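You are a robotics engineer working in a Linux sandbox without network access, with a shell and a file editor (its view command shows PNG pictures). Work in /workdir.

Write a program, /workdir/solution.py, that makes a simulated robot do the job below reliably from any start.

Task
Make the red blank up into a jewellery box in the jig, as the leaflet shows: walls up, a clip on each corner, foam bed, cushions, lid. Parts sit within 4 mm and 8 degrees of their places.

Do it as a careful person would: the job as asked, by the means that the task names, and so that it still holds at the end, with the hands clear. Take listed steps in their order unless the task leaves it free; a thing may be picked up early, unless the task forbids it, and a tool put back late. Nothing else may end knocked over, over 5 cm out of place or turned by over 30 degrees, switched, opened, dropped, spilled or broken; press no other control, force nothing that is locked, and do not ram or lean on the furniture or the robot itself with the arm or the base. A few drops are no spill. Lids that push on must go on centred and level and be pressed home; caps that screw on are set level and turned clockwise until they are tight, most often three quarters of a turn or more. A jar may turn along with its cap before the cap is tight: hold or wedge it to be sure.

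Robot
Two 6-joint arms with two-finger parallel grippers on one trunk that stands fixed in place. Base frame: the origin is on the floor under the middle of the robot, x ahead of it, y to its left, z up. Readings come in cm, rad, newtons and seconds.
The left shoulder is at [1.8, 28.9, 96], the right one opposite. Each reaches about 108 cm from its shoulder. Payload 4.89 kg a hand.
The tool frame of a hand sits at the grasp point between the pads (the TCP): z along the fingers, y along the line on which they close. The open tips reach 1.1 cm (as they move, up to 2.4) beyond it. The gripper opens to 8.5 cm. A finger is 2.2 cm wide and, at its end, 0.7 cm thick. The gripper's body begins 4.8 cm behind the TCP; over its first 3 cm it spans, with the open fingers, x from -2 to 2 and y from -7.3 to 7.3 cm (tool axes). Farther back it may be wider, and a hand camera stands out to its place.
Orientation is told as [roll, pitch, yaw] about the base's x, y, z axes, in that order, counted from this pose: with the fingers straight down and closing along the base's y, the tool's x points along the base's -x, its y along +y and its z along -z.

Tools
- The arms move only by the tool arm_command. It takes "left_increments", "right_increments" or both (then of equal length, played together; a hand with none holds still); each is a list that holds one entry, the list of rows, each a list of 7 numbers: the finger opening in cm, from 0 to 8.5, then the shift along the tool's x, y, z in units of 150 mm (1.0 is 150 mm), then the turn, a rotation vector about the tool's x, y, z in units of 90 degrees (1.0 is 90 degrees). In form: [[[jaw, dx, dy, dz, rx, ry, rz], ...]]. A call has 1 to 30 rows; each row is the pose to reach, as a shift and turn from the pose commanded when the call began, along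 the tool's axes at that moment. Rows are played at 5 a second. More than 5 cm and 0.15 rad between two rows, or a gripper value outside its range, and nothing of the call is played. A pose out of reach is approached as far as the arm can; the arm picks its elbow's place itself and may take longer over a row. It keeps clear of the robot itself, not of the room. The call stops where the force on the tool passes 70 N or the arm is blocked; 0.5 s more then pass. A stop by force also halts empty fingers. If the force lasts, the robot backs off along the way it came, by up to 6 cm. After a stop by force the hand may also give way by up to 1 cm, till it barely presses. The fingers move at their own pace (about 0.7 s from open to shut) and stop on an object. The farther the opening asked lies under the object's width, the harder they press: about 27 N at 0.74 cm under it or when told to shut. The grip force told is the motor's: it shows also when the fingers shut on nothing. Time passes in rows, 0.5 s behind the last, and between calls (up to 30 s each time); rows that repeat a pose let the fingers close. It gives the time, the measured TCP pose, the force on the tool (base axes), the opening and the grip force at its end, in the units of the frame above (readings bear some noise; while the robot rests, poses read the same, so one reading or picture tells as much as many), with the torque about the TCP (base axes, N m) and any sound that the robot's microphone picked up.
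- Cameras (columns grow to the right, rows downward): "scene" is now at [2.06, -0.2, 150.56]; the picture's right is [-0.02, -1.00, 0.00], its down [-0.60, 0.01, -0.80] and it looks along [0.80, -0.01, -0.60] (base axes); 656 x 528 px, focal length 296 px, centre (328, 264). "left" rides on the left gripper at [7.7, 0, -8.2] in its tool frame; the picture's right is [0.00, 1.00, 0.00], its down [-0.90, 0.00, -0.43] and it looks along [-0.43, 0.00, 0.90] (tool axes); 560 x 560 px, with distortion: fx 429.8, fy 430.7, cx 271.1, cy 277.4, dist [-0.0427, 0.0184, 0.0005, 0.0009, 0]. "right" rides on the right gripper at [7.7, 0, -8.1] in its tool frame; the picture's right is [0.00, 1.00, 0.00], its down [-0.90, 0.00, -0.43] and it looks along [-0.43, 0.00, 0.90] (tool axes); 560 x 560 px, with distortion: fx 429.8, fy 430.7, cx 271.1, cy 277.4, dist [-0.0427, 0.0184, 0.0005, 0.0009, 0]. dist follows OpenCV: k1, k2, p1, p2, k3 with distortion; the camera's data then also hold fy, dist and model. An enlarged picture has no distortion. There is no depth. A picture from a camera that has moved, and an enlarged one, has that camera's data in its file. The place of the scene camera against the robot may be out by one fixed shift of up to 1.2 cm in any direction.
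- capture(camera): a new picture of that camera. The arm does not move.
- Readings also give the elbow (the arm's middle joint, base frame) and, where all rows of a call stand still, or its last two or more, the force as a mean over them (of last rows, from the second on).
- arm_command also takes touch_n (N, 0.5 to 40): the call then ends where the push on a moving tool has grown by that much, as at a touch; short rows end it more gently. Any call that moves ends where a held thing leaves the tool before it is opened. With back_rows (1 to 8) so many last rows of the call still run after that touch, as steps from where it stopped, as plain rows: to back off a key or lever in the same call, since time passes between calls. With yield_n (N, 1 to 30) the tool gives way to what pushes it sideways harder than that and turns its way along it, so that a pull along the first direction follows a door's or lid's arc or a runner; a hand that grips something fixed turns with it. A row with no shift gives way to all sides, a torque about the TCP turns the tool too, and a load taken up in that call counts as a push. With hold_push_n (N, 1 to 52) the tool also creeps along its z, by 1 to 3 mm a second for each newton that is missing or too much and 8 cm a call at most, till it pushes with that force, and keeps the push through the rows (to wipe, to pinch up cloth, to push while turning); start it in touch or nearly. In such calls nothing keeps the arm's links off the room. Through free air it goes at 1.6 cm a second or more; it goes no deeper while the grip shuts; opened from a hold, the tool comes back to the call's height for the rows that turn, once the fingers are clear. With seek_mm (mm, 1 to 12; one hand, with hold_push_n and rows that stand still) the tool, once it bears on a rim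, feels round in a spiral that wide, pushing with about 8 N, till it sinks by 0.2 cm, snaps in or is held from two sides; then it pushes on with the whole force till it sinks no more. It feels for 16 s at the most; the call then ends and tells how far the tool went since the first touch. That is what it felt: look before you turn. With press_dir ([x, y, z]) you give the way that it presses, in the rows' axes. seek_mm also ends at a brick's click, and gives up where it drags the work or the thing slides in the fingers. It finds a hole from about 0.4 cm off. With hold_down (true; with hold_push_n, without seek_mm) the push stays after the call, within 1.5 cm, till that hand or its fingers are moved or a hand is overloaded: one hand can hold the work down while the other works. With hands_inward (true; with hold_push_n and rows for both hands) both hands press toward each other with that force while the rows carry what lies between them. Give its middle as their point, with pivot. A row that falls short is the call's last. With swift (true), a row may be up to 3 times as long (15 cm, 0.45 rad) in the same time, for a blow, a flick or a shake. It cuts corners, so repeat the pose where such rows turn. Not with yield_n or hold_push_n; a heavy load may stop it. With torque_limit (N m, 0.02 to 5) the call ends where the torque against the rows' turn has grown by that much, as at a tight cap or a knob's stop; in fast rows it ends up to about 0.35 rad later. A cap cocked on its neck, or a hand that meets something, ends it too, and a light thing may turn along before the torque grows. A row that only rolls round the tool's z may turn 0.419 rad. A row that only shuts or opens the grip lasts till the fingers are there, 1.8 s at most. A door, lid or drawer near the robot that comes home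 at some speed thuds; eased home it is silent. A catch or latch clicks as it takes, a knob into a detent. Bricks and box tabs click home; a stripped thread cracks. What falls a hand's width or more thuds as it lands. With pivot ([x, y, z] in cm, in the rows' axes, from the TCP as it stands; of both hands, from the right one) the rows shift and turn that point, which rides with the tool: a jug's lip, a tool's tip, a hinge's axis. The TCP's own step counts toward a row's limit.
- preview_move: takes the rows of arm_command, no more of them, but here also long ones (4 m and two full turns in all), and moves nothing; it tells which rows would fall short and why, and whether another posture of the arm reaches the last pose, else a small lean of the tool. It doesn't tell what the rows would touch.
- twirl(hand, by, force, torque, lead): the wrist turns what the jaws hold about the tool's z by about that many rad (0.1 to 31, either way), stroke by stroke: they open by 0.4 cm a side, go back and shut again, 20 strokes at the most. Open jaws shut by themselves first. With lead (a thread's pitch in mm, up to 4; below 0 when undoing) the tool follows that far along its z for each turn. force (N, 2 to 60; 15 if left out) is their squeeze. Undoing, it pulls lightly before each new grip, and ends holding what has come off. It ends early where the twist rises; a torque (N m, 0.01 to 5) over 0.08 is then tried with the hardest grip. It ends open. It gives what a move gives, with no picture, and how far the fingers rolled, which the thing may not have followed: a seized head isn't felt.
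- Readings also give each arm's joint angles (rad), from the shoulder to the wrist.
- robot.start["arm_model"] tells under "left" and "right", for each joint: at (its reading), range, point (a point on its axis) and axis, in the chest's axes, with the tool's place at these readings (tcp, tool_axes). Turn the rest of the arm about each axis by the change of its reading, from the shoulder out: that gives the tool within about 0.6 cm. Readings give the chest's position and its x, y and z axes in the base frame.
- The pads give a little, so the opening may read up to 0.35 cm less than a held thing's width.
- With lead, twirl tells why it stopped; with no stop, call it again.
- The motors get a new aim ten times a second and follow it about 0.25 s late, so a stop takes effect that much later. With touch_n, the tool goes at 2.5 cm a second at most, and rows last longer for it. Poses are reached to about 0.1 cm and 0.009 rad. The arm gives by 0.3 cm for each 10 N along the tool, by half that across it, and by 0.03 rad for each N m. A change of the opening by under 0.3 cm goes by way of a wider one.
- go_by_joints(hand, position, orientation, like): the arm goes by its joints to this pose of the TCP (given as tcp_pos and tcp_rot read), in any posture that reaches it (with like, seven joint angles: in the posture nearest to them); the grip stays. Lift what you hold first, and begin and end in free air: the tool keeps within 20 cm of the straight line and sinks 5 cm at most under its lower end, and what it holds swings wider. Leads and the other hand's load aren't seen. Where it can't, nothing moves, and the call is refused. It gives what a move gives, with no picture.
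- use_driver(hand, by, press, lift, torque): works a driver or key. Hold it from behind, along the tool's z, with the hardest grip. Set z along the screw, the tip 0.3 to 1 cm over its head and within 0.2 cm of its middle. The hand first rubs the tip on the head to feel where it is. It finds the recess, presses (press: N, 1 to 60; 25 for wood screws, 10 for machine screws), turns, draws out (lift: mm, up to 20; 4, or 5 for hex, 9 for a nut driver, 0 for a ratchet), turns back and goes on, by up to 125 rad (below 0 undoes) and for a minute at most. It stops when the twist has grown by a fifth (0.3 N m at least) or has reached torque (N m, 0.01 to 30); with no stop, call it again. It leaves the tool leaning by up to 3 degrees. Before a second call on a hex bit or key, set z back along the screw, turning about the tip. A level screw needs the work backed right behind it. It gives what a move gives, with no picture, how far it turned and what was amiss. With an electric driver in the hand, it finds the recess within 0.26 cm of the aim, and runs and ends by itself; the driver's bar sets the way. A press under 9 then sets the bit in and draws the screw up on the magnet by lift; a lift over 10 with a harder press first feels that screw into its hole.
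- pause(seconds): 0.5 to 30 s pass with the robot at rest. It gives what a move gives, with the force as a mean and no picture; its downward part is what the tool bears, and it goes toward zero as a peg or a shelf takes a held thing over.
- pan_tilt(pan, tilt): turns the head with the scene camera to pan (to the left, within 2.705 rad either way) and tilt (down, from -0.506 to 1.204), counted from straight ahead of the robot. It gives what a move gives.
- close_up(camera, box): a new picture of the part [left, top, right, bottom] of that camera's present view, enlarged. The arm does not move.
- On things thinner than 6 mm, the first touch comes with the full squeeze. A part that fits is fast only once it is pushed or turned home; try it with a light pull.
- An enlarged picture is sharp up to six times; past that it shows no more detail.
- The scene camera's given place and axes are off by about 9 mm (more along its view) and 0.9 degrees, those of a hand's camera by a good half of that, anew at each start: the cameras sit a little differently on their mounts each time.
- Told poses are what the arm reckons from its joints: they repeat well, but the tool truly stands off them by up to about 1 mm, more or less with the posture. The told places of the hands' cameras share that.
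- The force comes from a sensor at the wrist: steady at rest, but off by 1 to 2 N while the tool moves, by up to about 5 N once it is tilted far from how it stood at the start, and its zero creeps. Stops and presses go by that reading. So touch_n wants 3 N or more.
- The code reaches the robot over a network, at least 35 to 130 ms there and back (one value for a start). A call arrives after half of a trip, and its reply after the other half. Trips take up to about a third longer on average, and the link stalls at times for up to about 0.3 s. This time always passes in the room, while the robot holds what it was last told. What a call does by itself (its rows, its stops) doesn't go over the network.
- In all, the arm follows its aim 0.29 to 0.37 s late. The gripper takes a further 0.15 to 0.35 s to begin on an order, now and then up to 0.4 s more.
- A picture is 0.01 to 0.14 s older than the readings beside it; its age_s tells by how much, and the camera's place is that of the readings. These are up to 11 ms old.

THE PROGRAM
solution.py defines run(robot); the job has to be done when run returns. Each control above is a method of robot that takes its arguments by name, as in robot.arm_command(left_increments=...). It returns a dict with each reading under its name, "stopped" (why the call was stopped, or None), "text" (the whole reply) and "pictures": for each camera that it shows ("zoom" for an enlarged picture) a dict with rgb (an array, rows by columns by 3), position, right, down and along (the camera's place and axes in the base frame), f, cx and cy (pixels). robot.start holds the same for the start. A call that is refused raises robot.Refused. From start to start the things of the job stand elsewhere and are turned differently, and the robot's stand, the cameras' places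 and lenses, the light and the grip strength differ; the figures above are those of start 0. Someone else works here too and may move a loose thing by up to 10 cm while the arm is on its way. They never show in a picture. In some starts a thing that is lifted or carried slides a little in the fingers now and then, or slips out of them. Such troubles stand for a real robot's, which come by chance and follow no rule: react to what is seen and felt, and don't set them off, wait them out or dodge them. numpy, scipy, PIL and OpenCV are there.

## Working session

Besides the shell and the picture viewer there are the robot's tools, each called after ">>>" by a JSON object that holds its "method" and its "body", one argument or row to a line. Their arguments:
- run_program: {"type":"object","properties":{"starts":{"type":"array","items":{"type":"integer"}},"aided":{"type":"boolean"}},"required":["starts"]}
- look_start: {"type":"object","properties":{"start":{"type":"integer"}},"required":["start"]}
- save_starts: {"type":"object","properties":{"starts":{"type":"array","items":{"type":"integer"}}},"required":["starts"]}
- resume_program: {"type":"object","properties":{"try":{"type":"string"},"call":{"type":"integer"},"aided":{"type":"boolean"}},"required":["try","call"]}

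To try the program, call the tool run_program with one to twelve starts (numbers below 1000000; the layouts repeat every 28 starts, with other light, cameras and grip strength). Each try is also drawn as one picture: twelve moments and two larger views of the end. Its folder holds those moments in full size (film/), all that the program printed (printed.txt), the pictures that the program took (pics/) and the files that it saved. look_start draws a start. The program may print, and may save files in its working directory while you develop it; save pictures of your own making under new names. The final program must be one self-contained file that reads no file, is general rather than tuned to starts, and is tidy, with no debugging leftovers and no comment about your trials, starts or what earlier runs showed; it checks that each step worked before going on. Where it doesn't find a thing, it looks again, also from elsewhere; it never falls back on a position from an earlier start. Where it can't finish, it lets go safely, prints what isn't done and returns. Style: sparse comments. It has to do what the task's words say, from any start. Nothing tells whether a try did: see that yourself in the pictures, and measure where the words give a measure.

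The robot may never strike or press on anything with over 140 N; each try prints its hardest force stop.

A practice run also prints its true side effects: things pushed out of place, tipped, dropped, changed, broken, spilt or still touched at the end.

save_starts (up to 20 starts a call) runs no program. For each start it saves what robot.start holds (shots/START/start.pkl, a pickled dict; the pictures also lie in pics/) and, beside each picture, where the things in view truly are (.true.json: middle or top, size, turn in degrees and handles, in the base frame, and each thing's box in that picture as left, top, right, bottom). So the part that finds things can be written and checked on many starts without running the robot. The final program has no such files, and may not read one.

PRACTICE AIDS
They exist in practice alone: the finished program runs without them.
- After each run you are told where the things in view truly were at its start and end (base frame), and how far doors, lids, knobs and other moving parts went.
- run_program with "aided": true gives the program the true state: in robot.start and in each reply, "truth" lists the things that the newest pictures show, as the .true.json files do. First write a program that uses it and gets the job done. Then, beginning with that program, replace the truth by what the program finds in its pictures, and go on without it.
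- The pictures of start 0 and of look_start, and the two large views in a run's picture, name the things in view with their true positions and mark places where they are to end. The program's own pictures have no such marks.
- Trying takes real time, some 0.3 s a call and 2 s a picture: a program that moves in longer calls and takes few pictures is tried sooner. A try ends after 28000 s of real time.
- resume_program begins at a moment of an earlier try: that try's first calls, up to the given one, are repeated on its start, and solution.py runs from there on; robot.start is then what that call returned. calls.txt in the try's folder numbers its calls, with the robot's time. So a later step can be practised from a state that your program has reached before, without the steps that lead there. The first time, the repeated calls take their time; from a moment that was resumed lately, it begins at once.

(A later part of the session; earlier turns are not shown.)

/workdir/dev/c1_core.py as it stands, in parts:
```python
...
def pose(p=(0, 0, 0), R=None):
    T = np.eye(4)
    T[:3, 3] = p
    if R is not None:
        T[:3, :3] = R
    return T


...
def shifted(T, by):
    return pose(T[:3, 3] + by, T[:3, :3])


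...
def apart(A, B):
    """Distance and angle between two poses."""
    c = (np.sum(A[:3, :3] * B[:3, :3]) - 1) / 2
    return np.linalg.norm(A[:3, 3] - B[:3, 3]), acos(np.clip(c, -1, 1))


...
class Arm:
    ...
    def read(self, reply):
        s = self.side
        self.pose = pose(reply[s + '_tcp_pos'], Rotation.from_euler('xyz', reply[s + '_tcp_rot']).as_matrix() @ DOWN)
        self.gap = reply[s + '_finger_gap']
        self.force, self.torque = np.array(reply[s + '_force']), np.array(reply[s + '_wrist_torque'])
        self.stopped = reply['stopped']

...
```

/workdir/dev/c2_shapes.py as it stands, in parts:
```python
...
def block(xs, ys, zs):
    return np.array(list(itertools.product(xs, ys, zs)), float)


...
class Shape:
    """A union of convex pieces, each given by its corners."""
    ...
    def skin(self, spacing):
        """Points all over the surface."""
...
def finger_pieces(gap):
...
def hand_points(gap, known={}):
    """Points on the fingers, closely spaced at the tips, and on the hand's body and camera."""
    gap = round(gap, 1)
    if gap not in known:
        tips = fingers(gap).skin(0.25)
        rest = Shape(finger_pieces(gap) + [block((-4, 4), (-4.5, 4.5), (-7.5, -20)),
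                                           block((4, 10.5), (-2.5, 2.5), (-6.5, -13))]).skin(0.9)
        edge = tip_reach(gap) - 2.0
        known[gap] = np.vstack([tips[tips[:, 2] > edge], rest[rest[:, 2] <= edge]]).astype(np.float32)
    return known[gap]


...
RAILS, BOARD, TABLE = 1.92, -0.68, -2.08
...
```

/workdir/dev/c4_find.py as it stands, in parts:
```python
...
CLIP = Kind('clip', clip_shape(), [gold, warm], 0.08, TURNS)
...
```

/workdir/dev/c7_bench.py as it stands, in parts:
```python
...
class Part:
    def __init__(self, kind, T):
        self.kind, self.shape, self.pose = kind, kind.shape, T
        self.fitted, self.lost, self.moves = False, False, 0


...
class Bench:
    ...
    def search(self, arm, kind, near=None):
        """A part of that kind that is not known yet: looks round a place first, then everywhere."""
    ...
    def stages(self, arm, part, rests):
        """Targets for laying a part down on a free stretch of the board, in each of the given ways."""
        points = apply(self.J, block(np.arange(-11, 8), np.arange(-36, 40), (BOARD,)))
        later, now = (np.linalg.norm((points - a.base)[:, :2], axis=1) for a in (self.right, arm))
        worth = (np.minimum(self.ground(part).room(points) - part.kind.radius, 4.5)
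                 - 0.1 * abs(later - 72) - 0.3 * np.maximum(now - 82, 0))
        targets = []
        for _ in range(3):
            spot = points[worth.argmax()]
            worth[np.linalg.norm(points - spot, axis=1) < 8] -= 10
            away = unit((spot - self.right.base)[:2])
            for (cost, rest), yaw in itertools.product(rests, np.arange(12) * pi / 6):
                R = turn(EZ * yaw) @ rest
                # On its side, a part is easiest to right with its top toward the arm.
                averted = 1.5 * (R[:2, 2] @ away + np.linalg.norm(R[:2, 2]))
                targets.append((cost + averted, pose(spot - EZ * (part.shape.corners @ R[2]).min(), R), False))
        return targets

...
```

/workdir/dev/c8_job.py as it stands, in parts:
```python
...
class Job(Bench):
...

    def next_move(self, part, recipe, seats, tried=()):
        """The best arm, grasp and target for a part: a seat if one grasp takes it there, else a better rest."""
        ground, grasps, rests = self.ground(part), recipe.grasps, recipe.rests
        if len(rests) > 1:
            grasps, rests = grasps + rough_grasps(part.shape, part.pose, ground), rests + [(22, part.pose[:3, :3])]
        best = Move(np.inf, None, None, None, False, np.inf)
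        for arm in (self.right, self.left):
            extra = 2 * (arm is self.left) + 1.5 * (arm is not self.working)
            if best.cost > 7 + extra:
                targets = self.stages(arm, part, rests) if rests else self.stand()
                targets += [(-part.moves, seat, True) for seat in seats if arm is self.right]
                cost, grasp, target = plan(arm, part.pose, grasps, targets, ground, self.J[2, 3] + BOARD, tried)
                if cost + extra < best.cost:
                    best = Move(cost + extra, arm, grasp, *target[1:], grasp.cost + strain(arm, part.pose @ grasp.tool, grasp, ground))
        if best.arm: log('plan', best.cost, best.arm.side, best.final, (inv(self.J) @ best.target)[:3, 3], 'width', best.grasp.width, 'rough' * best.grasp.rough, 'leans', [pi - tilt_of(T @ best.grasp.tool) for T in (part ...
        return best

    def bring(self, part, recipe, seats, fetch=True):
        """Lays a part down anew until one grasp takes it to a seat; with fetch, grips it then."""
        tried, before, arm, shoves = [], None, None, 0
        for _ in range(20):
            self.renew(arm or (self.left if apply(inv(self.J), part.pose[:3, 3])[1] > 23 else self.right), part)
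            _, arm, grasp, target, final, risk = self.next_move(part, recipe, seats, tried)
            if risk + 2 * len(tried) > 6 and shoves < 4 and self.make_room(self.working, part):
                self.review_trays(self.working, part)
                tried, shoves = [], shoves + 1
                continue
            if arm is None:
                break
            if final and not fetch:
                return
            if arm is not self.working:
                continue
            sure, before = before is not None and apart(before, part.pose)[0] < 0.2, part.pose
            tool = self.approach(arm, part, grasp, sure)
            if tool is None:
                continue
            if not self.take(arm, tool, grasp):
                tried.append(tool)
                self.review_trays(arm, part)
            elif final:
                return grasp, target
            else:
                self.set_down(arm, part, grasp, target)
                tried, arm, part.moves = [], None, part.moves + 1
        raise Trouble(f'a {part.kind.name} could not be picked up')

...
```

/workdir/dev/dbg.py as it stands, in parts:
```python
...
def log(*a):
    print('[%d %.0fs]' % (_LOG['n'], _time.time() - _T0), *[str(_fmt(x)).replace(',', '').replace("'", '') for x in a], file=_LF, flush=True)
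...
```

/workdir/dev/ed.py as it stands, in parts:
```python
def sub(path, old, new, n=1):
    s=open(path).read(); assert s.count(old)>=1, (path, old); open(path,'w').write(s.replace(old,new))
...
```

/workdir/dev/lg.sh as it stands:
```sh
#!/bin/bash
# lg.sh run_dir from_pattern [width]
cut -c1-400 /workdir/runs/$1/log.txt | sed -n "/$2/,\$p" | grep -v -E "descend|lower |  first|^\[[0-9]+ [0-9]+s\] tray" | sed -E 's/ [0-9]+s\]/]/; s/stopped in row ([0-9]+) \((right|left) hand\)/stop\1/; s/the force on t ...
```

```bash
cd /workdir/dev; cat ed.py; cat t78.py; for s in 151 152 161; do echo == $s; ./lg.sh 024_start$s "." 150 | grep -E "plan|stop|drag|draw|FAIL|travel|ASTRAY|gripped" | sed -n 1,200p | grep -v "True" | head -32; done
```

```text
def sub(path, old, new, n=1):
    s=open(path).read(); assert s.count(old)>=1, (path, old); open(path,'w').write(s.replace(old,new))
def cut(path, a, b, new):
    s=open(path).read(); i=s.index(a); j=s.index(b,i) if b else len(s); open(path,'w').write(s[:i]+new+s[j:])
exec(open('off.py').read())
CG=clip_grasps(); clip_grasps=lambda: CG
cush=Recipe(CUSHION, cushion_grasps(), [(4, np.eye(3)), (13, turn(EY * pi / 2)), (13, turn(-EY * pi / 2))])
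bed=Recipe(BED, handle_grasps(EX, 0.8, 1.8, 1.2, 0.8), [(4, np.eye(3))]); lid=Recipe(LID, handle_grasps(EY, 2.0, 2.2, 1.6, 0.8), [])
LAST=[None]
def log(*a):
    if a[0] in('drag','draw tray'): LAST[0]=' '.join(str(np.round(x,1)) if i else x for i,x in enumerate(a))
def _mv(self,*t,**k): self.aim=self.pose=t[-1]; return True
Arm.move=_mv; Arm.holds=lambda s,w: True
def settle(p,T):
    com=(np.array([-.35,-.35,.15]) if p.kind is CLIP else np.zeros(3)); C=p.shape.corners-com
    z0=(apply(T,p.shape.corners)[:,2]).min(); R=T[:3,:3]
    for st in (0.05,0.01,0.002):
        for _ in range(200):
            c=[turn(st*np.array([cos(a),sin(a),0]))@R for a in np.arange(24)*pi/12]+[R]
            k=int(np.argmax([(C@r[2]).min() for r in c]))
            if k==24: break
            R=c[k]
    return pose((T[0,3],T[1,3],z0-(p.shape.corners@R[2]).min()),R)
def seq(b,n,p,r,seats,fetch=True):
    p0=p.pose[2,:3].copy(); out=[]; where=(p.pose[:3,3]-b.J[:3,3]).round(1); tl=round(np.degrees(tilt_of(p.pose))); worst=0; t0=time.time(); tg=None
    for k in range(8):
        b.working=b.left if apply(inv(b.J),p.pose[:3,3])[1]>23 else b.right
        LAST[0]=None; c,arm,g,tg,final,risk=b.next_move(p,r,seats)
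        if risk>6:
            P0=p.pose
            if b.make_room(b.working,p): p.pose=shifted(P0,2*(p.pose-P0)[:3,3]); out.append('ROOM(risk %.1f %s)'%(risk,LAST[0])); worst=99; continue
            out.append('noroom(%s)'%LAST[0])
        if arm is None: worst=99; break
        gr=b.ground(p); s=[strain(arm,T@g.tool,g,gr) for T in (p.pose,tg)]
        out.append('%s%s w%.1f c%d r%.1f l%.1f/%.1f s%.1f/%.1f'%(arm.side[0],'*'*g.rough,g.width,c,risk,pi-tilt_of(p.pose@g.tool),pi-tilt_of(tg@g.tool),*s))
        worst=max(worst,s[0],s[1]-3*final)
        if final: break
        p.pose=settle(p,tg); p.moves+=1
    if worst>2.4 or len(out)>2 or '*' in ''.join(out): print(n,p.kind.name,where,tl,p0.round(1),' | '.join(out),'%.0fs'%(time.time()-t0),flush=True)
    if fetch and tg is not None: p.pose=tg; p.fitted=True
    return [s for s in seats if tg is None or apart(s,tg)[0]>1]
L=layouts()
sel=[int(x) for x in sys.argv[2:]] or list(L)
for n in sel[int(sys.argv[1])::2]:
    b=job_from(L[n]); P=lambda k:[p for p in b.parts if p.kind is k]
    bl=P(BLANK)[0]; bl.shape=BLANK.shape; bl.pose=b.J@level((-2,20.5,2.0))
    for p in P(CLIP): seq(b,n,p,b.clips,b.corners(),False)
    bl.shape,bl.pose=BOX,b.J@level((0,0,FLOOR-0.1)); seats=b.corners()
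    for p in P(CLIP): seats=seq(b,n,p,b.clips,seats)
    mid=lambda h,y: level(b.J[:3,3]+EZ*h,y)
    for p in P(BED): seq(b,n,p,bed,[mid(FLOOR+0.8,s*pi/2) for s in (1,-1)])
    seats=[mid(FLOOR,pi/2)@level((2.75*s,0,1.35),y) for s in (1,-1) for y in (0,pi)]
    for p in P(CUSHION): seats=seq(b,n,p,cush,seats)
    for p in P(LID): seq(b,n,p,lid,[mid(FLOOR+3.33,s*pi/2) for s in (1,-1)])
== 151
[106] plan 20.87 right False [-2.0 -18.0 0.12] width 0.77 rough leans [0.72 0.71] strains [6.09 0.11] risk 13.14
[113] plan 17.59 right False [-2.0 -18.0 0.12] width 0.71 rough leans [0.84 0.84] strains [3.18 0.10] risk 10.56
[113] drag 0.46 [2.82 2.82 0.0] 0.6 0.08 [-0.32 -0.48 0.8]
[115]    right [95.84 -19.85 77.29] [-0.00 -0.07 0.09] F [-0.2 0.7 1.1] gap 0.0 24.6 stop9: touch
[116] ASTRAY [-1.26 -1.27 0.13] 1
[116] dragged [-0.1 -0.8 3.8] [1.58 1.50 -0.19]
[117] ASTRAY [-1.32 -1.17 -0.07] 0
[118] ASTRAY [-1.27 -1.15 -0.05] 2
[118]    travel 1.72 0.00
[201]    right [81.88 -16.0 77.79] [0.00 -0.03 0.16] F [-1.8 -0.8 4.0] gap 0.0 24.9 stop1: the force on the tool passed its limit at 70 N (the reading
[227] gripped 0.72 0.72 [-0.9 1.1 -0.3]
[262] gripped 0.72 0.67 [-0.5 -0.3 0.2]
[295] gripped 0.72 0.67 [-0.3 0.3 0.0]
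[329] gripped 0.72 0.67 [-1.2 -0.4 0.2]
[363] gripped 1.8 1.79 [-0.8 0.5 -0.8]
[391] gripped 6.3 6.32 [-1.4 0.3 0.1]
[399]    right [81.09 -19.02 79.16] [-0.00 0.07 1.56] F [-0.3 0.7 -0.5] gap 6.32 27.3 stop10: touch
[420] gripped 6.3 6.37 [-0.3 0.5 0.4]
[427]    right [81.06 -13.51 79.28] [-0.00 0.10 1.56] F [-0.4 0.3 -0.6] gap 6.37 26.6 stop11: touch
[456] gripped 2.2 2.21 [-1.0 2.9 -0.1]
[463]    right [81.17 -15.12 81.79] [-0.00 -0.60 -1.57] F [0.2 -0.3 -0.1] gap 2.21 26.8 stop10: touch
[466]    right [81.18 -15.1 81.78] [-0.00 -0.60 -1.57] F [0.7 0.4 1.4] gap 2.21 26.9 stop5: touch
== 152
[106] plan 8.47 right False [-7.0 -18.0 0.12] width 0.72  leans [0.5 0.52] strains [0.35 0.10] risk 1.79
[113] plan 22.34 right False [1.0 -17.0 0.52] width 0.72  leans [0.53 1.04] strains [3.01 0.12] risk 4.55
[119] plan 22.64 right False [1.0 -17.0 0.52] width 0.72  leans [0.50 1.04] strains [3.38 0.12] risk 4.92
[124] gripped 0.72 0.72 [-0.1 0.3 1.0]
[136] plan 8.37 right False [1.0 -17.0 0.12] width 0.72  leans [0.54 1.04] strains [0.20 0.30] risk 1.23
[142] gripped 0.72 0.72 [-0.5 0.9 0.4]
[262] gripped 0.72 0.67 [0.2 0.2 -0.8]
[297] gripped 0.72 0.67 [0.1 -0.6 -0.2]
[331] gripped 0.72 0.67 [-0.9 -0.3 -0.4]
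[336]    right [80.9 -12.07 81.41] [-0.00 -0.26 1.57] F [-0.3 -0.3 -0.2] gap 0.67 38.0 stop5: touch
[341]    right [79.22 -23.51 78.04] [-0.00 -0.26 0.51] F [0.2 0.0 0.5] gap 0.67 37.4 stop6: touch
[354] gripped 0.72 0.72 [-0.2 0.6 -0.4]
[388] gripped 0.72 0.72 [-0.2 0.0 0.4]
[423] gripped 1.8 1.79 [-0.7 0.3 -0.7]
[451] gripped 3.6 3.55 [-1.4 0.5 1.2]
[458]    right [85.16 -3.75 79.66] [0.0 -0.03 0.01] F [-1.1 0.8 0.2] gap 3.55 26.2 stop11: touch
[479] gripped 3.6 3.55 [-0.6 0.9 -0.7]
[503] plan 6.13 left False [-2.0 20.0 2.12] width 2.2  leans [0.00 0.0] strains [0.00 0.13] risk 0.00
[508] gripped 2.2 2.21 [0.7 0.9 2.7]
[509]    left [83.61 17.53 82.74] [0.00 0.00 0.48] F [0.3 0.2 -0.1] gap 1.41 0.0 stop9: the held thing left the tool; the commanded pose is now the me
[521] plan 6.13 left False [-2.0 20.0 2.12] width 2.2  leans [0.00 0.0] strains [0.00 0.13] risk 0.00
[526] gripped 2.2 2.21 [0.6 0.3 0.3]
[544] gripped 2.2 2.21 [0.0 0.3 2.1]
[551]    right [86.25 -7.05 81.86] [0.00 -0.25 1.57] F [-1.2 0.4 0.6] gap 2.21 30.1 stop10: touch
[554]    right [86.27 -7.05 81.85] [0.00 -0.25 1.57] F [-1.1 0.5 0.7] gap 2.21 29.8 stop5: touch
== 161
[105] plan 28.38 right False [-9.0 -12.0 0.12] width 2.4  leans [0.7 1.04] strains [16.31 0.30] risk 19.34
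[112] plan 25.73 right False [-7.0 -20.0 0.12] width 2.44 rough leans [0.63 1.07] strains [14.82 0.11] risk 18.44
[112] draw tray 0.61 [1.99 -0.11 -0.00] [-4.02 -5.63 3.27] 0.43
[116] gripped 0.25 0.22 [-1.1 0.5 -0.3]
[129] plan 36.52 right False [-9.0 -12.0 -0.16] width 3.49 rough leans [0.2 0.2] strains [6.07 2.51] risk 11.77
[134] gripped 3.49 2.77 [-3.5 0.9 12.6]
[146] plan 32.61 right False [-9.0 -12.0 -0.16] width 3.39 rough leans [0.2 0.2] strains [0.97 0.91] risk 6.41
[151] gripped 3.39 3.31 [-0.5 0.4 0.2]
[154]    right [77.11 -33.6 77.05] [-0.00 -0.20 -2.61] F [0.0 0.8 1.1] gap 3.31 41.5 stop8: touch
[162] plan 22.48 right False [-7.0 -20.0 0.97] width 1.6  leans [0.77 1.02] strains [0.14 0.31] risk 2.83
[167] gripped 1.6 1.66 [-2.0 -0.3 1.0]
[179] plan 8.17 right False [-9.0 -12.0 0.12] width 0.72  leans [0.54 1.04] strains [0.00 0.30] risk 1.02
[184] gripped 0.72 0.72 [-1.4 1.1 -0.4]
[284] gripped 0.72 0.68 [-0.6 0.2 0.2]
[318] gripped 0.72 0.72 [-0.9 -0.1 0.4]
[354] gripped 0.72 0.68 [-0.3 -0.4 0.8]
[388] gripped 0.72 0.72 [-0.2 -1.4 0.0]
[423] gripped 1.8 1.8 [-0.9 -0.1 -0.4]
[451] gripped 3.6 3.56 [-0.7 -0.5 -1.2]
[452]    right [86.27 -24.05 83.78] [-0.00 0.00 -0.20] F [-0.2 -1.8 -1.8] gap 2.84 0.0 stop13: the held thing left the tool; the commanded pose is now
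[453]    travel 0.39 0.02
[467] gripped 3.6 3.56 [-0.7 -0.4 0.1]
[495] gripped 3.6 3.56 [-0.2 -0.6 -0.2]
[519] plan 6.43 left False [-2.0 20.0 2.12] width 2.2  leans [0.09 0.08] strains [0.01 0.30] risk 0.10
[524] gripped 2.2 2.2 [1.1 -1.1 -0.3]
[542] gripped 2.2 2.2 [-0.9 0.7 0.2]
[549]    right [86.22 -21.49 81.67] [-0.00 -0.00 -1.56] F [-0.2 -0.3 0.1] gap 2.2 33.5 stop10: touch
[552]    right [86.24 -21.48 81.63] [-0.00 0.0 -1.56] F [-1.3 -0.7 1.5] gap 2.2 32.7 stop6: touch
```

```bash
cd /workdir/dev; cat > /tmp/p.py <<'E'
exec(open('ed.py').read())
sub('c2_shapes.py',"""        rest = Shape(finger_pieces(gap) + [block((-4, 4), (-4.5, 4.5), (-7.5, -20)),
                                           block((4, 10.5), (-2.5, 2.5), (-6.5, -13))]).skin(0.9)
""","""        wrist = [(5.5 * cos(a), 5.5 * sin(a), z) for a in np.arange(12) * pi / 6 for z in (-7.4, -20)]
        rest = Shape(finger_pieces(gap) + [wrist, block((4, 10.5), (-2.5, 2.5), (-6.5, -13))]).skin(0.9)
""")
sub('c7_bench.py',"""        self.fitted, self.lost, self.moves = False, False, 0
""","""        self.fitted, self.lost, self.moves, self.misses = False, False, 0, []

    def missed_here(self):
        \"\"\"The tool poses at which a grip has failed near the part's present place.\"\"\"
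        return [tool for tool in self.misses if apart(tool, self.pose)[0] < self.kind.radius + 3]
""")
sub('c7_bench.py',"""        targets = []
        for _ in range(3):
""","""        for tool in part.misses:
            worth -= 3 * (np.linalg.norm(points - tool[:3, 3], axis=1) < 7)
        targets = []
        for _ in range(3):
""")
sub('c8_job.py',"def next_move(self, part, recipe, seats, tried=()):","def next_move(self, part, recipe, seats):")
sub('c8_job.py',"self.J[2, 3] + BOARD, tried)","self.J[2, 3] + BOARD, part.missed_here())")
sub('c8_job.py',"tried, before, arm, shoves = [], None, None, 0","before, arm, shoves = None, None, 0")
sub('c8_job.py',"self.next_move(part, recipe, seats, tried)","self.next_move(part, recipe, seats)")
sub('c8_job.py',"risk + 2 * len(tried) > 6","risk + 2 * len(part.missed_here()) > 6")
sub('c8_job.py',"tried, shoves = [], shoves + 1","part.misses, shoves = [], shoves + 1")
sub('c8_job.py',"tried.append(tool)","part.misses.append(tool)")
sub('c8_job.py',"tried, arm, part.moves = [], None, part.moves + 1","arm, part.moves = None, part.moves + 1")
E
python3 /tmp/p.py; nproc; (timeout 560 python3 t78.py 0 > /tmp/a0.txt 2>&1 & timeout 560 python3 t78.py 1 > /tmp/a1.txt 2>&1; wait); cat /tmp/a0.txt /tmp/a1.txt | cut -c1-260
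```

```text
2
0 clip [-15.3  -0.2  -1.3] 179 [ 0.  0. -1.] r w0.7 c18 r1.8 l0.8/0.8 s0.3/0.4 | r w0.7 c8 r1.0 l0.5/1.0 s0.0/0.3 | r w0.7 c-1 r0.8 l0.0/0.0 s0.1/0.1 13s
0 cushion [ 13.3 -22.7   0. ] 36 [0.6 0.  0.8] r* w6.3 c10 r4.9 l0.2/0.7 s0.3/0.1 | r w3.6 c0 r0.8 l0.0/0.0 s0.0/0.9 11s
4 clip [13.8 -3.8 -0.8] 90 [ 0.  1. -0.] r w0.7 c19 r4.9 l0.5/0.5 s3.2/0.3 | r w0.7 c8 r1.0 l0.5/1.0 s0.0/0.3 | r w0.7 c-1 r0.8 l0.0/0.0 s0.1/0.1 13s
4 clip [16.5  6.9 -1.3] 179 [-0. -0. -1.] l w0.7 c21 r1.8 l1.1/0.5 s0.2/0.1 | r w0.7 c10 r1.6 l0.5/1.0 s0.4/0.1 | r w0.7 c-1 r0.8 l0.0/0.0 s0.1/0.1 12s
8 clip [-13.3 -10.5  -0.9] 90 [-1.  -0.1 -0. ] r w1.6 c21 r3.1 l0.1/1.0 s0.3/0.0 | r w0.7 c8 r1.0 l0.5/1.0 s0.0/0.3 | r w0.7 c-1 r0.8 l0.0/0.0 s0.1/0.1 13s
10 clip [ 14.7 -12.7  -0.8] 88 [-1.  -0.1  0. ] r* w2.5 c21 r4.0 l0.4/0.7 s0.4/0.3 | r w0.7 c8 r1.0 l0.5/1.0 s0.0/0.3 | r w0.7 c-1 r0.8 l0.0/0.0 s0.1/0.2 14s
12 clip [14.6 -3.1 -1. ] 179 [-0. -0. -1.] r w0.7 c22 r4.6 l0.5/1.0 s3.0/0.3 | r w0.7 c8 r1.2 l0.5/1.0 s0.2/0.3 | r w0.7 c-1 r0.8 l0.0/0.0 s0.1/0.2 11s
14 clip [-14.6   1.6  -1.2] 1 [-0. -0.  1.] r* w2.5 c8 r4.1 l0.0/0.0 s0.3/0.1 | r w0.7 c0 r0.8 l0.0/0.0 s0.1/0.1 7s
16 clip [ 14.  -19.9  -1.1] 90 [-0.1 -1.   0. ] noroom(None) | r* w2.5 c14 r7.1 l0.7/0.9 s0.4/0.9 | r w0.7 c0 r0.8 l0.0/0.0 s0.1/0.1 7s
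22 clip [ 17.6 -15.2  -0.7] 90 [ 1. -0.  0.] r w0.7 c17 r2.2 l0.5/0.5 s1.1/0.3 | r w0.7 c8 r1.2 l0.5/1.0 s0.0/0.3 | r w0.7 c-1 r0.8 l0.0/0.0 s0.1/0.1 11s
1 clip [ 11.1 -22.6  -0.9] 91 [ 1. -0. -0.] r w0.7 c14 r1.2 l0.2/0.3 s0.3/0.0 | r w0.7 c8 r1.0 l0.5/1.0 s0.0/0.3 | r w0.7 c-1 r0.8 l0.0/0.0 s0.1/0.2 12s
1 clip [ 10.8 -27.9  -1. ] 90 [-0.  1. -0.] r w0.7 c16 r3.5 l0.3/0.3 s2.5/0.0 | r w0.7 c8 r1.0 l0.5/1.0 s0.0/0.3 | r w0.7 c-1 r0.8 l0.0/0.0 s0.1/0.1 12s
3 clip [10.5  3.  -0.9] 88 [-0.  1.  0.] r w0.7 c15 r1.9 l0.3/0.3 s0.9/0.0 | r w0.7 c8 r1.0 l0.5/1.0 s0.0/0.3 | r w0.7 c-1 r0.8 l0.0/0.0 s0.1/0.1 12s
7 cushion [14.7  9.2 -0.2] 89 [-1.  0.  0.] r w2.7 c14 r0.8 l0.5/0.5 s0.3/0.0 | r w6.3 c7 r1.0 l0.8/0.8 s0.0/0.1 | r w3.6 c0 r0.8 l0.0/0.0 s0.0/0.9 16s
11 clip [13.3 -3.8 -1. ] 1 [-0. -0.  1.] ROOM(risk 13.1 drag 0.5 [3. 3. 0.] 0.6 0.1 [-0.3 -0.5  0.8]) | r w0.7 c1 r1.4 l0.3/0.3 s0.3/0.2 11s
13 clip [ 14.4 -14.2  -1.1] 180 [-0. -0. -1.] r w2.4 c24 r1.6 l0.3/0.3 s0.4/0.1 | r w0.7 c18 r2.2 l0.8/0.8 s0.3/0.2 | r w0.7 c8 r1.0 l0.5/1.0 s0.0/0.3 | r w0.7 c-2 r0.8 l0.0/0.0 s0.1/0.1 16s
15 clip [ 12.2 -17.8  -0.3] 33 [ 0.3 -0.5  0.8] r w0.7 c5 r4.3 l0.5/0.3 s2.7/0.1 3s
17 clip [  9.5 -10.7  -0.9] 89 [-0.1 -1.   0. ] r w1.6 c21 r3.0 l0.1/1.0 s0.3/0.1 | r w0.7 c8 r1.0 l0.5/1.0 s0.0/0.3 | r w0.7 c-1 r0.8 l0.0/0.0 s0.1/0.2 11s
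19 clip [10.6 -1.7 -1.1] 121 [-0.7 -0.5 -0.5] ROOM(risk 16.6 draw tray 0.3 [2.  0.1 0. ] [-3.4 -5.3  3.4] 0.2) | r* w3.7 c26 r4.5 l0.0/0.0 s0.4/0.1 | r w1.6 c24 r1.7 l0.5/0.5 s0.1/0.1 | r w1.6 c24 r1.7 l0.5/0.5 s0.1/0.1 | r w1.6 c24 r1.7 l0.5/0.5 s0.1/0.1 | r 
19 clip [13.7  6.6 -1.6] 90 [-0.7 -0.7  0. ] r* w1.6 c26 r4.8 l0.0/0.0 s1.1/0.1 | r w1.6 c23 r1.4 l0.0/0.0 s0.0/0.1 | r w1.6 c23 r3.1 l0.8/1.0 s0.3/0.9 | r w0.7 c8 r1.0 l0.5/1.0 s0.0/0.3 | r w0.7 c-3 r0.8 l0.0/0.0 s0.1/0.1 21s
```

```bash
cd /workdir/dev; cat > /tmp/p.py <<'E'
exec(open('ed.py').read())
sub('c7_bench.py',"""                # On its side, a part is easiest to right with its top toward the arm.
                averted = 1.5 * (R[:2, 2] @ away + np.linalg.norm(R[:2, 2]))
""","""                # A part is easiest to right with its top toward the arm; a clip that stands like a roof, with it sideways.
                top, roof = R[:2, 2], part.kind is CLIP and R[2, 0] + R[2, 1] < -0.5
                averted = 3 * abs(top @ away) if roof else 1.5 * (top @ away + np.linalg.norm(top))
""")
sub('c8_job.py',"[(22, part.pose[:3, :3])]","[(22 + 1.5 * part.moves, part.pose[:3, :3])]")
sub('t78.py',"p.pose=shifted(P0,2*(p.pose-P0)[:3,3]);","p.pose=shifted(P0,2*(p.pose-P0)[:3,3]);")
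E
python3 /tmp/p.py; (timeout 560 python3 t78.py 0 19 21 24 26 18 > /tmp/a0.txt 2>&1 & timeout 560 python3 t78.py 1 19 23 25 27 20 8 17 > /tmp/a1.txt 2>&1; wait); cat /tmp/a0.txt /tmp/a1.txt | cut -c1-360
```

```text
19 clip [10.6 -1.7 -1.1] 121 [-0.7 -0.5 -0.5] ROOM(risk 16.6 draw tray 0.3 [2.  0.1 0. ] [-3.4 -5.3  3.4] 0.2) | r* w3.7 c26 r4.5 l0.0/0.0 s0.4/0.1 | r w1.6 c25 r4.3 l0.9/1.0 s0.3/0.9 | r w0.7 c8 r1.0 l0.5/1.0 s0.0/0.3 | r w0.7 c-2 r0.8 l0.0/0.0 s0.1/0.1 21s
19 clip [13.7  6.6 -1.6] 90 [-0.7 -0.7  0. ] r* w1.6 c27 r4.8 l0.0/0.0 s1.1/0.1 | r w1.6 c22 r2.5 l0.8/1.0 s0.1/0.3 | r w0.7 c8 r1.0 l0.5/1.0 s0.0/0.3 | r w0.7 c-2 r0.8 l0.0/0.0 s0.1/0.1 18s
24 clip [-13.1 -20.9  -1. ] 90 [-0.1 -1.   0. ] r* w1.6 c22 r4.7 l0.4/0.8 s0.9/0.1 | r w0.7 c8 r1.0 l0.5/1.0 s0.0/0.3 | r w0.7 c-1 r0.8 l0.0/0.0 s0.1/0.1 11s
24 cushion [16.9  0.3 -0.2] 90 [-1. -0. -0.] r w2.7 c16 r1.9 l0.5/0.5 s1.2/0.0 | r w6.3 c7 r1.0 l0.8/0.8 s0.0/0.1 | r w3.6 c0 r0.8 l0.0/0.0 s0.0/1.0 16s
27 clip [ 11.6 -12.5  -1.1] 89 [-0.6 -0.8  0. ] r w1.6 c20 r1.9 l0.6/1.0 s0.3/0.1 | r w0.7 c8 r1.0 l0.5/1.0 s0.0/0.3 | r w0.7 c-1 r0.8 l0.0/0.0 s0.1/0.1 11s
27 cushion [13.2  9.2 -0.5] 1 [-0. -0.  1.] r* w3.7 c8 r3.6 l0.4/0.5 s0.3/0.0 | r w3.6 c0 r0.8 l0.0/0.0 s0.0/1.0 9s
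8 clip [-13.3 -10.5  -0.9] 90 [-1.  -0.1 -0. ] r w1.6 c21 r3.1 l0.1/1.0 s0.3/0.0 | r w0.7 c8 r1.0 l0.5/1.0 s0.0/0.3 | r w0.7 c-1 r0.8 l0.0/0.0 s0.1/0.1 11s
```

```bash
cd /workdir/runs; grep -h -E "END|DONE cushions" 024_start152/log.txt | cut -c1-900; cat 024_start152/printed.txt | tail -5; ls 024_start152; cat ../shots/0/pics/000_scene.true.json | head -c 1500
```

```text
[496 1727s] DONE cushions [[red tray blank [86.3 -6.5 75.3] -90.0 0] [corner clip [81.9 -0.7 77.7] 89.0 0] [corner clip [81.9 -12.3 77.7] -180.0 0] [corner clip [90.6 -12.3 77.7] -89.0 0] [corner clip [90.5 -0.7 77.7] 0.0 0] [foam bed [86.1 -6.5 76.2] -90.0 0] [ring cushion [86.0 -3.8 76.7] 91.0 0] [ring cushion [86.0 -9.3 76.7] 90.0 0] [ribboned lid [81.1 36.7 76.1] 172.0 0]]
[562 1959s] END [[red tray blank [86.3 -6.5 75.3] -90.0 0] [corner clip [82.0 -0.7 77.7] 90.0 0] [corner clip [82.0 -12.3 77.7] -180.0 0] [corner clip [90.6 -12.3 77.7] -90.0 0] [corner clip [90.5 -0.7 77.7] 0.0 0] [foam bed [86.0 -6.5 76.2] -90.0 0] [ring cushion [86.0 -3.8 76.7] 91.0 0] [ring cushion [85.9 -9.3 76.7] 90.0 0] [ribboned lid [86.3 -6.5 79.0] -90.0 0]]
The box is made up.
0013_cal.pkl
0039_survey.pkl
0045_inspect.pkl
0051_inspect.pkl
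0057_inspect.pkl
0063_inspect.pkl
0069_inspect.pkl
0075_inspect.pkl
0081_inspect.pkl
0087_inspect.pkl
0098_cal.pkl
0106_inspect.pkl
0106_survey.ckp
0113_inspect.pkl
0119_inspect.pkl
0121_take.pkl
0126_hand.pkl
0136_inspect.pkl
0139_take.pkl
0144_hand.pkl
0154_inspect.pkl
0160_inspect.pkl
0175_inspect.pkl
0232_box.pkl
0232_walls.ckp
0238_inspect.pkl
0241_take.pkl
0247_inspect.pkl
0257_inspect.pkl
0259_take.pkl
0265_hand.pkl
0286_seated.pkl
0292_inspect.pkl
0294_take.pkl
0299_hand.pkl
0320_seated.pkl
0326_inspect.pkl
0328_take.pkl
0333_hand.pkl
0339_hand.pkl
0349_inspect.pkl
0351_take.pkl
0356_hand.pkl
0377_seated.pkl
0383_inspect.pkl
0385_take.pkl
0390_hand.pkl
0411_seated.pkl
0412_clips.ckp
0418_inspect.pkl
0420_take.pkl
0425_hand.pkl
0440_foambed.ckp
0440_seated.pkl
0446_inspect.pkl
0448_take.pkl
0453_hand.pkl
0468_seated.pkl
0474_inspect.pkl
0476_take.pkl
0481_hand.pkl
0496_cushions.ckp
0496_seated.pkl
0503_inspect.pkl
0505_take.pkl
0521_inspect.pkl
0523_take.pkl
0528_hand.pkl
0539_inspect.pkl
0541_take.pkl
0546_hand.pkl
0562_lid.ckp
0562_seated.pkl
calls.txt
film
film.png
log.txt
pics
printed.txt
solution.py
{"time_s": 0.0, "things": [{"name": "red tray blank", "centre": [84.2, 9.0, 77.1], "size": [13.0, 10.0, 0.2], "yaw": -90.0, "tilt": 0, "foot_top_z": [77.0, 77.2], "box": [280, 281, 318, 300]}, {"name": "corner clip", "centre": [70.9, -11.7, 73.8], "size": [2.4, 2.4, 1.6], "yaw": -165.0, "tilt": 180, "foot_top_z": [73.0, 74.6], "box": [354, 320, 363, 328]}, {"name": "corner clip", "centre": [93.7, -39.7, 75.2], "size": [2.4, 2.4, 1.6], "yaw": 28.0, "tilt": 0, "foot_top_z": [74.4, 76.0], "box": [419, 273, 426, 281]}, {"name": "corner clip", "centre": [75.5, -4.3, 75.2], "size": [2.4, 2.4, 1.6], "yaw": -116.0, "tilt": 0, "foot_top_z": [74.4, 76.0], "box": [334, 306,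 341, 315]}, {"name": "corner clip", "centre": [86.1, -26.1, 75.2], "size": [2.4, 2.4, 1.6], "yaw": -93.0, "tilt": 0, "foot_top_z": [74.4, 76.0]}, {"name": "foam bed", "centre": [80.3, -45.8, 75.2], "size": [12.1, 9.1, 1.6], "yaw": 110.0, "tilt": 0, "foot_top_z": [74.4, 76.0], "box": [429, 287, 473, 314]}, {"name": "ring cushion", "centre": [99.5, -34.2, 75.0], "size": [3.6, 6.3, 2.7], "yaw": 103.0, "tilt": 33, "foot_top_z": [72.9, 77.1], "box": [399, 261, 414, 275]}, {"name": "ring cushion", "centre": [87.4, -31.8, 75.7], "size": [3.6, 6.3, 2.7], "yaw": 104.0, "tilt": 0, "foot_top_z": [74.4, 77.1], "box": [400, 278, 416, 294]}, {"name": "ribboned lid", "centre": [84.5, 31.0, 76.1], "size": [14.5, 11.5, 3.5], "yaw": -173.0, "tilt": 0, "foot_top_z": [74.4, 77.9], "box": [221, 279, 257, 311]}, {"name": "red tray blank n
```

```bash
cd /workdir/dev; cat > t88.py <<'E'
import re,glob,sys,numpy as np
rows={}
for f in sorted(sum([glob.glob('/workdir/runs/%s*/log.txt'%r) for r in sys.argv[1:]],[])):
    s=open(f).read(); m=re.search(r'\] END (.*)',s)
    if not m: continue
    it=[(n.strip(),np.array([float(v) for v in p.split()]),float(y),float(t)) for n,p,y,t in re.findall(r'\[([a-z ]+) \[([^\]]+)\] (\S+) (\d+)\]',m.group(1))]
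    b=[i for i in it if i[0]=='red tray blank']
    if not b: print(f,'no box'); continue
    c=b[0][1]; out=[]
    for n,p,y,t in it:
        d=p-c
        if n=='corner clip': d[:2]=np.sign(d[:2])*(abs(d[:2])-(4.28,5.78))
        if n=='ring cushion': d[1]-=np.sign(d[1])*2.75
        if n=='red tray blank': d=np.array([(c[0]-76.2+2.5)%5-2.5,(c[1]+1.5+2.5)%5-2.5,c[2]-75.3])
        rows.setdefault(n,[]).append((*d,(y+45)%90-45,t))
        if n in('foam bed','ring cushion','ribboned lid','red tray blank'): out.append('%s %.1f %.1f %.1f'%(n.split()[-1],*d))
    print(f.split('/')[3],' | '.join(out))
for n,r in rows.items():
    r=np.array(r); print(n,len(r),'mean',r.mean(0).round(2),'min',r.min(0).round(2),'max',r.max(0).round(2))
E
python3 t88.py 022 023 024; ./lg.sh 024_start152 "DONE clips" 200 | head -24;  grep -E "lower|first" ../runs/024_start152/log.txt | cut -c1-200
```

```text
022_start112 blank 0.1 0.0 0.0 | bed -0.1 0.1 0.9 | cushion -0.2 0.2 1.4 | cushion -0.2 0.2 1.4 | lid -0.1 0.0 3.7
022_start116 blank 0.1 0.0 0.0 | bed -0.2 0.0 0.9 | cushion -0.3 0.0 1.4 | cushion -0.1 -0.0 1.4 | lid -0.1 0.1 3.7
022_start120 blank 0.1 0.0 0.0 | bed -0.1 0.0 0.9 | cushion -0.2 0.1 1.4 | cushion -0.1 0.1 1.4 | lid -0.1 0.0 3.7
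022_start123 blank 0.1 0.0 0.0 | bed -0.2 -0.1 0.9 | cushion -0.1 0.1 1.4 | cushion -0.3 -0.1 1.4 | lid -0.1 -0.1 3.7
022_start124 blank 0.1 0.0 0.0 | bed -0.1 0.0 0.9 | cushion 0.0 0.1 1.4 | cushion -0.1 0.1 1.4 | lid -0.1 0.0 3.7
022_start128 blank 0.1 0.0 0.0 | bed -0.1 0.0 0.9 | cushion -0.1 -0.0 1.4 | cushion -0.2 -0.0 1.4 | lid -0.1 0.0 3.7
023_start113 blank 0.1 0.0 0.0 | bed -0.1 0.0 0.9 | cushion -0.2 0.1 1.4 | cushion -0.2 -0.1 1.4 | lid -0.1 0.0 3.7
023_start114 blank 0.1 0.0 0.0 | bed -0.1 0.0 0.9 | cushion -0.1 -0.1 1.4 | cushion -0.2 -0.1 1.4 | lid -0.1 0.0 3.7
023_start115 blank 0.1 0.0 0.0 | bed -0.2 0.0 0.9 | cushion -0.1 -0.1 1.4 | cushion -0.2 -0.0 1.4 | lid -0.1 0.0 3.7
023_start119 blank 0.1 0.0 0.0 | bed -0.2 -0.1 0.9 | cushion -0.2 -0.2 1.4 | cushion -0.2 -0.1 1.4 | lid -0.1 0.0 3.7
023_start122 blank 0.1 0.0 0.0 | bed -0.3 -0.1 0.9 | cushion -0.4 -0.1 1.4 | cushion -0.3 0.0 1.4 | lid 0.0 0.1 3.7
023_start129 blank 0.1 0.0 0.0 | bed -0.2 0.0 0.9 | cushion -0.2 0.1 1.4 | cushion -0.2 -0.0 1.4 | lid -0.1 0.0 3.7
023_start133 blank 0.1 0.0 0.0 | bed -0.2 0.1 0.9 | cushion -0.2 0.1 1.4 | cushion -0.3 0.1 1.4 | lid -0.1 0.0 3.7
023_start136 blank 0.1 0.0 0.0 | bed -0.1 0.0 0.9 | cushion -0.2 0.0 1.4 | cushion -0.2 -0.0 1.4 | lid -0.1 -0.1 3.7
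023_start138 blank 0.1 0.0 0.0 | bed -0.1 -0.1 0.9 | cushion -0.1 -0.1 1.4 | cushion -0.2 -0.2 1.4 | lid -0.1 0.0 3.7
023_start139 blank 0.1 0.0 0.0 | bed -0.3 0.0 0.9 | cushion -0.3 -0.1 1.4 | cushion -0.4 0.1 1.4 | lid -0.1 0.0 3.7
024_start121 blank 0.1 0.0 0.0 | bed -0.1 -0.1 0.9 | cushion -0.2 0.0 1.4 | cushion -0.2 -0.2 1.4 | lid -0.1 -0.1 3.7
024_start126 blank 0.1 0.0 0.0 | bed -0.2 0.0 0.9 | cushion -0.2 -0.1 1.4 | cushion -0.3 0.1 1.4 | lid -0.1 0.0 3.7
024_start127 blank 0.1 0.0 0.0 | bed -0.2 0.0 0.9 | cushion -0.2 -0.2 1.4 | cushion -0.3 0.0 1.4 | lid -0.1 0.0 3.7
024_start130 blank 0.1 0.1 0.0 | bed -0.1 -0.1 0.9 | cushion -0.2 -0.2 1.4 | cushion -0.2 -0.2 1.4 | lid -0.1 -0.1 3.7
024_start132 blank 0.1 0.0 0.0 | bed -0.2 0.0 0.9 | cushion -0.3 0.1 1.4 | cushion -0.3 0.1 1.4 | lid -0.1 0.0 3.7
024_start137 blank 0.1 0.0 0.0 | bed -0.2 -0.1 0.9 | cushion -0.1 -0.2 1.4 | cushion -0.1 -0.1 1.4 | lid -0.1 0.0 3.7
024_start151 blank 0.1 0.0 0.0 | bed -0.2 -0.1 0.9 | cushion -0.2 -0.1 1.4 | cushion -0.2 -0.1 1.4 | lid -0.1 0.0 3.7
024_start152 blank 0.1 0.0 0.0 | bed -0.3 0.0 0.9 | cushion -0.3 -0.0 1.4 | cushion -0.4 -0.1 1.4 | lid 0.0 0.0 3.7
024_start153 blank 0.1 0.0 0.0 | bed -0.2 0.0 0.9 | cushion -0.2 -0.0 1.4 | cushion -0.3 -0.0 1.4 | lid -0.1 0.0 3.7
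024_start159 blank 0.1 0.0 0.0 | bed -0.2 0.0 0.9 | cushion -0.2 -0.1 1.4 | cushion -0.3 0.1 1.4 | lid -0.1 0.0 3.7
024_start161 blank 0.1 0.0 0.0 | bed -0.2 0.0 0.9 | cushion -0.2 -0.1 1.4 | cushion -0.2 0.1 1.4 | lid -0.1 0.1 3.7
red tray blank 27 mean [0.1 0.  0.  0.  0. ] min [0.1 0.  0.  0.  0. ] max [0.1 0.1 0.  0.  0. ]
corner clip 105 mean [-0.1  -0.01  2.4   0.    0.  ] min [-0.12 -0.18  2.4   0.    0.  ] max [0.02 0.08 2.4  0.   0.  ]
foam bed 27 mean [-0.17 -0.02  0.9  -0.04  0.  ] min [-0.3 -0.1  0.9 -1.   0. ] max [-0.1  0.1  0.9  0.   0. ]
ring cushion 54 mean [-0.21 -0.02  1.4  -0.13  0.  ] min [-0.4  -0.25  1.4  -2.    0.  ] max [0.   0.15 1.4  1.   0.  ]
ribboned lid 27 mean [-0.09 -0.    3.7   0.    0.  ] min [-0.1 -0.1  3.7  0.   0. ] max [0.  0.1 3.7 0.  0. ]
[412] DONE clips 
[418] inspect foam bed [1.91 -30.33 0.08] [[5.73 0.82 1] [5.06 0.82 1]] [ERR [-0.0 0.04 0.14] 0 -15.0]
[418] plan 0.36 right True [-0.00 0.02 1.12] width 1.8  leans [0.01 0.0] strains [0.12 0.23] risk 0.12
[420] take foam bed [3.59 0.83] [0.01 0.01 0.00] [ERR [0.01 0.06 0.14] 0 -15.0]
[423] gripped 1.8 1.79 [-0.7 0.3 -0.7]
[425] in hand foam bed 3.29 [-0.02 0.0 0.01] [0.00 -0.01 -0.00] [ERR [0.06 0.07 0.09] 1 -90.0]
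[432]    more [-0.04 0.01 -0.05] [-1.0 -0.2 6.0] [-0.1 -0.22 -0.01] W 88.4 88.0 85.5 86.8 [[[86.3 -6.5 75.3] -90.0 0]]] [ERR [0.06 0.08 0.06] 0 -90.0]
[440] seated foam bed [4.78 0.74] [-0.13 -0.00 -0.00] 0.02 [ERR [0.1 0.08 0.12] 0 -90.0] W 88.4 88.0 85.5 86.8 [[[86.3 -6.5 75.3] -90.0 0]]]
[440] DONE foam bed 
[446] inspect cushion [-10.59 -26.9 0.71] [[3.38 0.93 1] [2.99 0.93 4]] [ERR [-0.01 0.05 0.19] 0 44.0]
[446] plan 2.13 right True [-0.15 2.77 1.67] width 3.6  leans [0.02 0.0] strains [0.00 1.09] risk 1.03
[448] take cushion [3.62 0.96] [0.00 -0.01 -0.00] [ERR [-0.0 0.04 0.19] 0 44.0]
[451] gripped 3.6 3.55 [-1.4 0.5 1.2]
[453] in hand cushion 3.10 [-0.03 0.0 0.04] [0.0 0.03 -0.00] [ERR [0.02 0.08 0.13] 1 91.0]
[458]    right [85.16 -3.75 79.66] [0.0 -0.03 0.01] F [-1.1 0.8 0.2] gap 3.55 26.2 stop11: touch
[460]    more [-0.04 -0.05 0.05] [-0.1 0.1 3.5] [-0.06 0.14 -0.02] W 88.4 88.0 85.5 86.8 [[[86.3 -6.5 75.3] -90.0 0]]] [ERR [-0.01 0.07 0.12] 1 91.0]
[468] seated cushion [3.36 0.92] [-0.09 -0.00 0.07] 0.01 [ERR [0.04 0.12 0.17] 0 91.0] W 88.4 88.0 85.5 86.8 [[[86.3 -6.5 75.3] -90.0 0]]]
[474] inspect cushion [-12.10 -7.91 0.67] [[3.47 0.93 2] [3.37 0.93 0]] [ERR [-0.03 0.04 0.18] 0 -20.0]
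[474] plan 2.20 right True [-0.12 -2.72 1.67] width 3.6  leans [0.25 0.26] strains [0.01 0.31] risk 1.61
[476] take cushion [3.33 0.78] [0.01 0.02 -0.00] [ERR [-0.01 0.06 0.18] 0 -20.0]
[479] gripped 3.6 3.55 [-0.6 0.9 -0.7]
[481] in hand cushion 2.72 [-0.04 0.0 0.13] [-0.0 -0.01 -0.00] [ERR [0.05 0.05 0.05] 2 91.0]
[488]    more [-0.02 0.02 -0.02] [-1.7 -1.0 6.6] [0.06 0.04 0.02] W 88.4 88.0 85.5 86.8 [[[86.3 -6.5 75.3] -90.0 0]]] [ERR [0.07 0.04 0.04] 3 90.0]
[496] seated cushion [3.36 0.91] [-0.07 -0.05 -0.07] 0.02 [ERR [0.09 0.12 0.17] 0 90.0] W 88.4 88.0 85.5 86.8 [[[86.3 -6.5 75.3] -90.0 0]]]
[429 1472s] lower [0.0 0.0 0.0] [-0.072 -0.004 3.461] [ERR [0.03 0.07 0.08] 0 -90.0]
[430 1479s]    first [-0.042 0.016 -0.049] [0.3 0.0 2.9] [-0.06 0.03 0.01]
[457 1583s] lower [0.0 0.0 0.0] [-0.046 -0.055 1.884] [ERR [-0.0 0.08 0.15] 1 91.0]
[458 1589s]    first [-0.056 -0.065 0.064] [-0.1 0.1 0.8] [-0.02 0.01 -0.02]
[485 1686s] lower [0.0 0.0 0.0] [-0.079 0.048 1.855] [ERR [0.11 0.06 0.12] 3 90.0]
[486 1692s]    first [-0.029 0.028 -0.025] [-0.6 -0.4 2.8] [0.03 -0.13 0.02]
[550 1909s] lower [0.0 0.0 0.0] [0.059 0.031 1.601] [ERR [0.05 0.02 -0.05] 0 -90.0]
[551 1916s]    first [0.049 0.021 0.061] [-0.5 0.2 1.5] [-0.11 -0.1 -0.04]
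```

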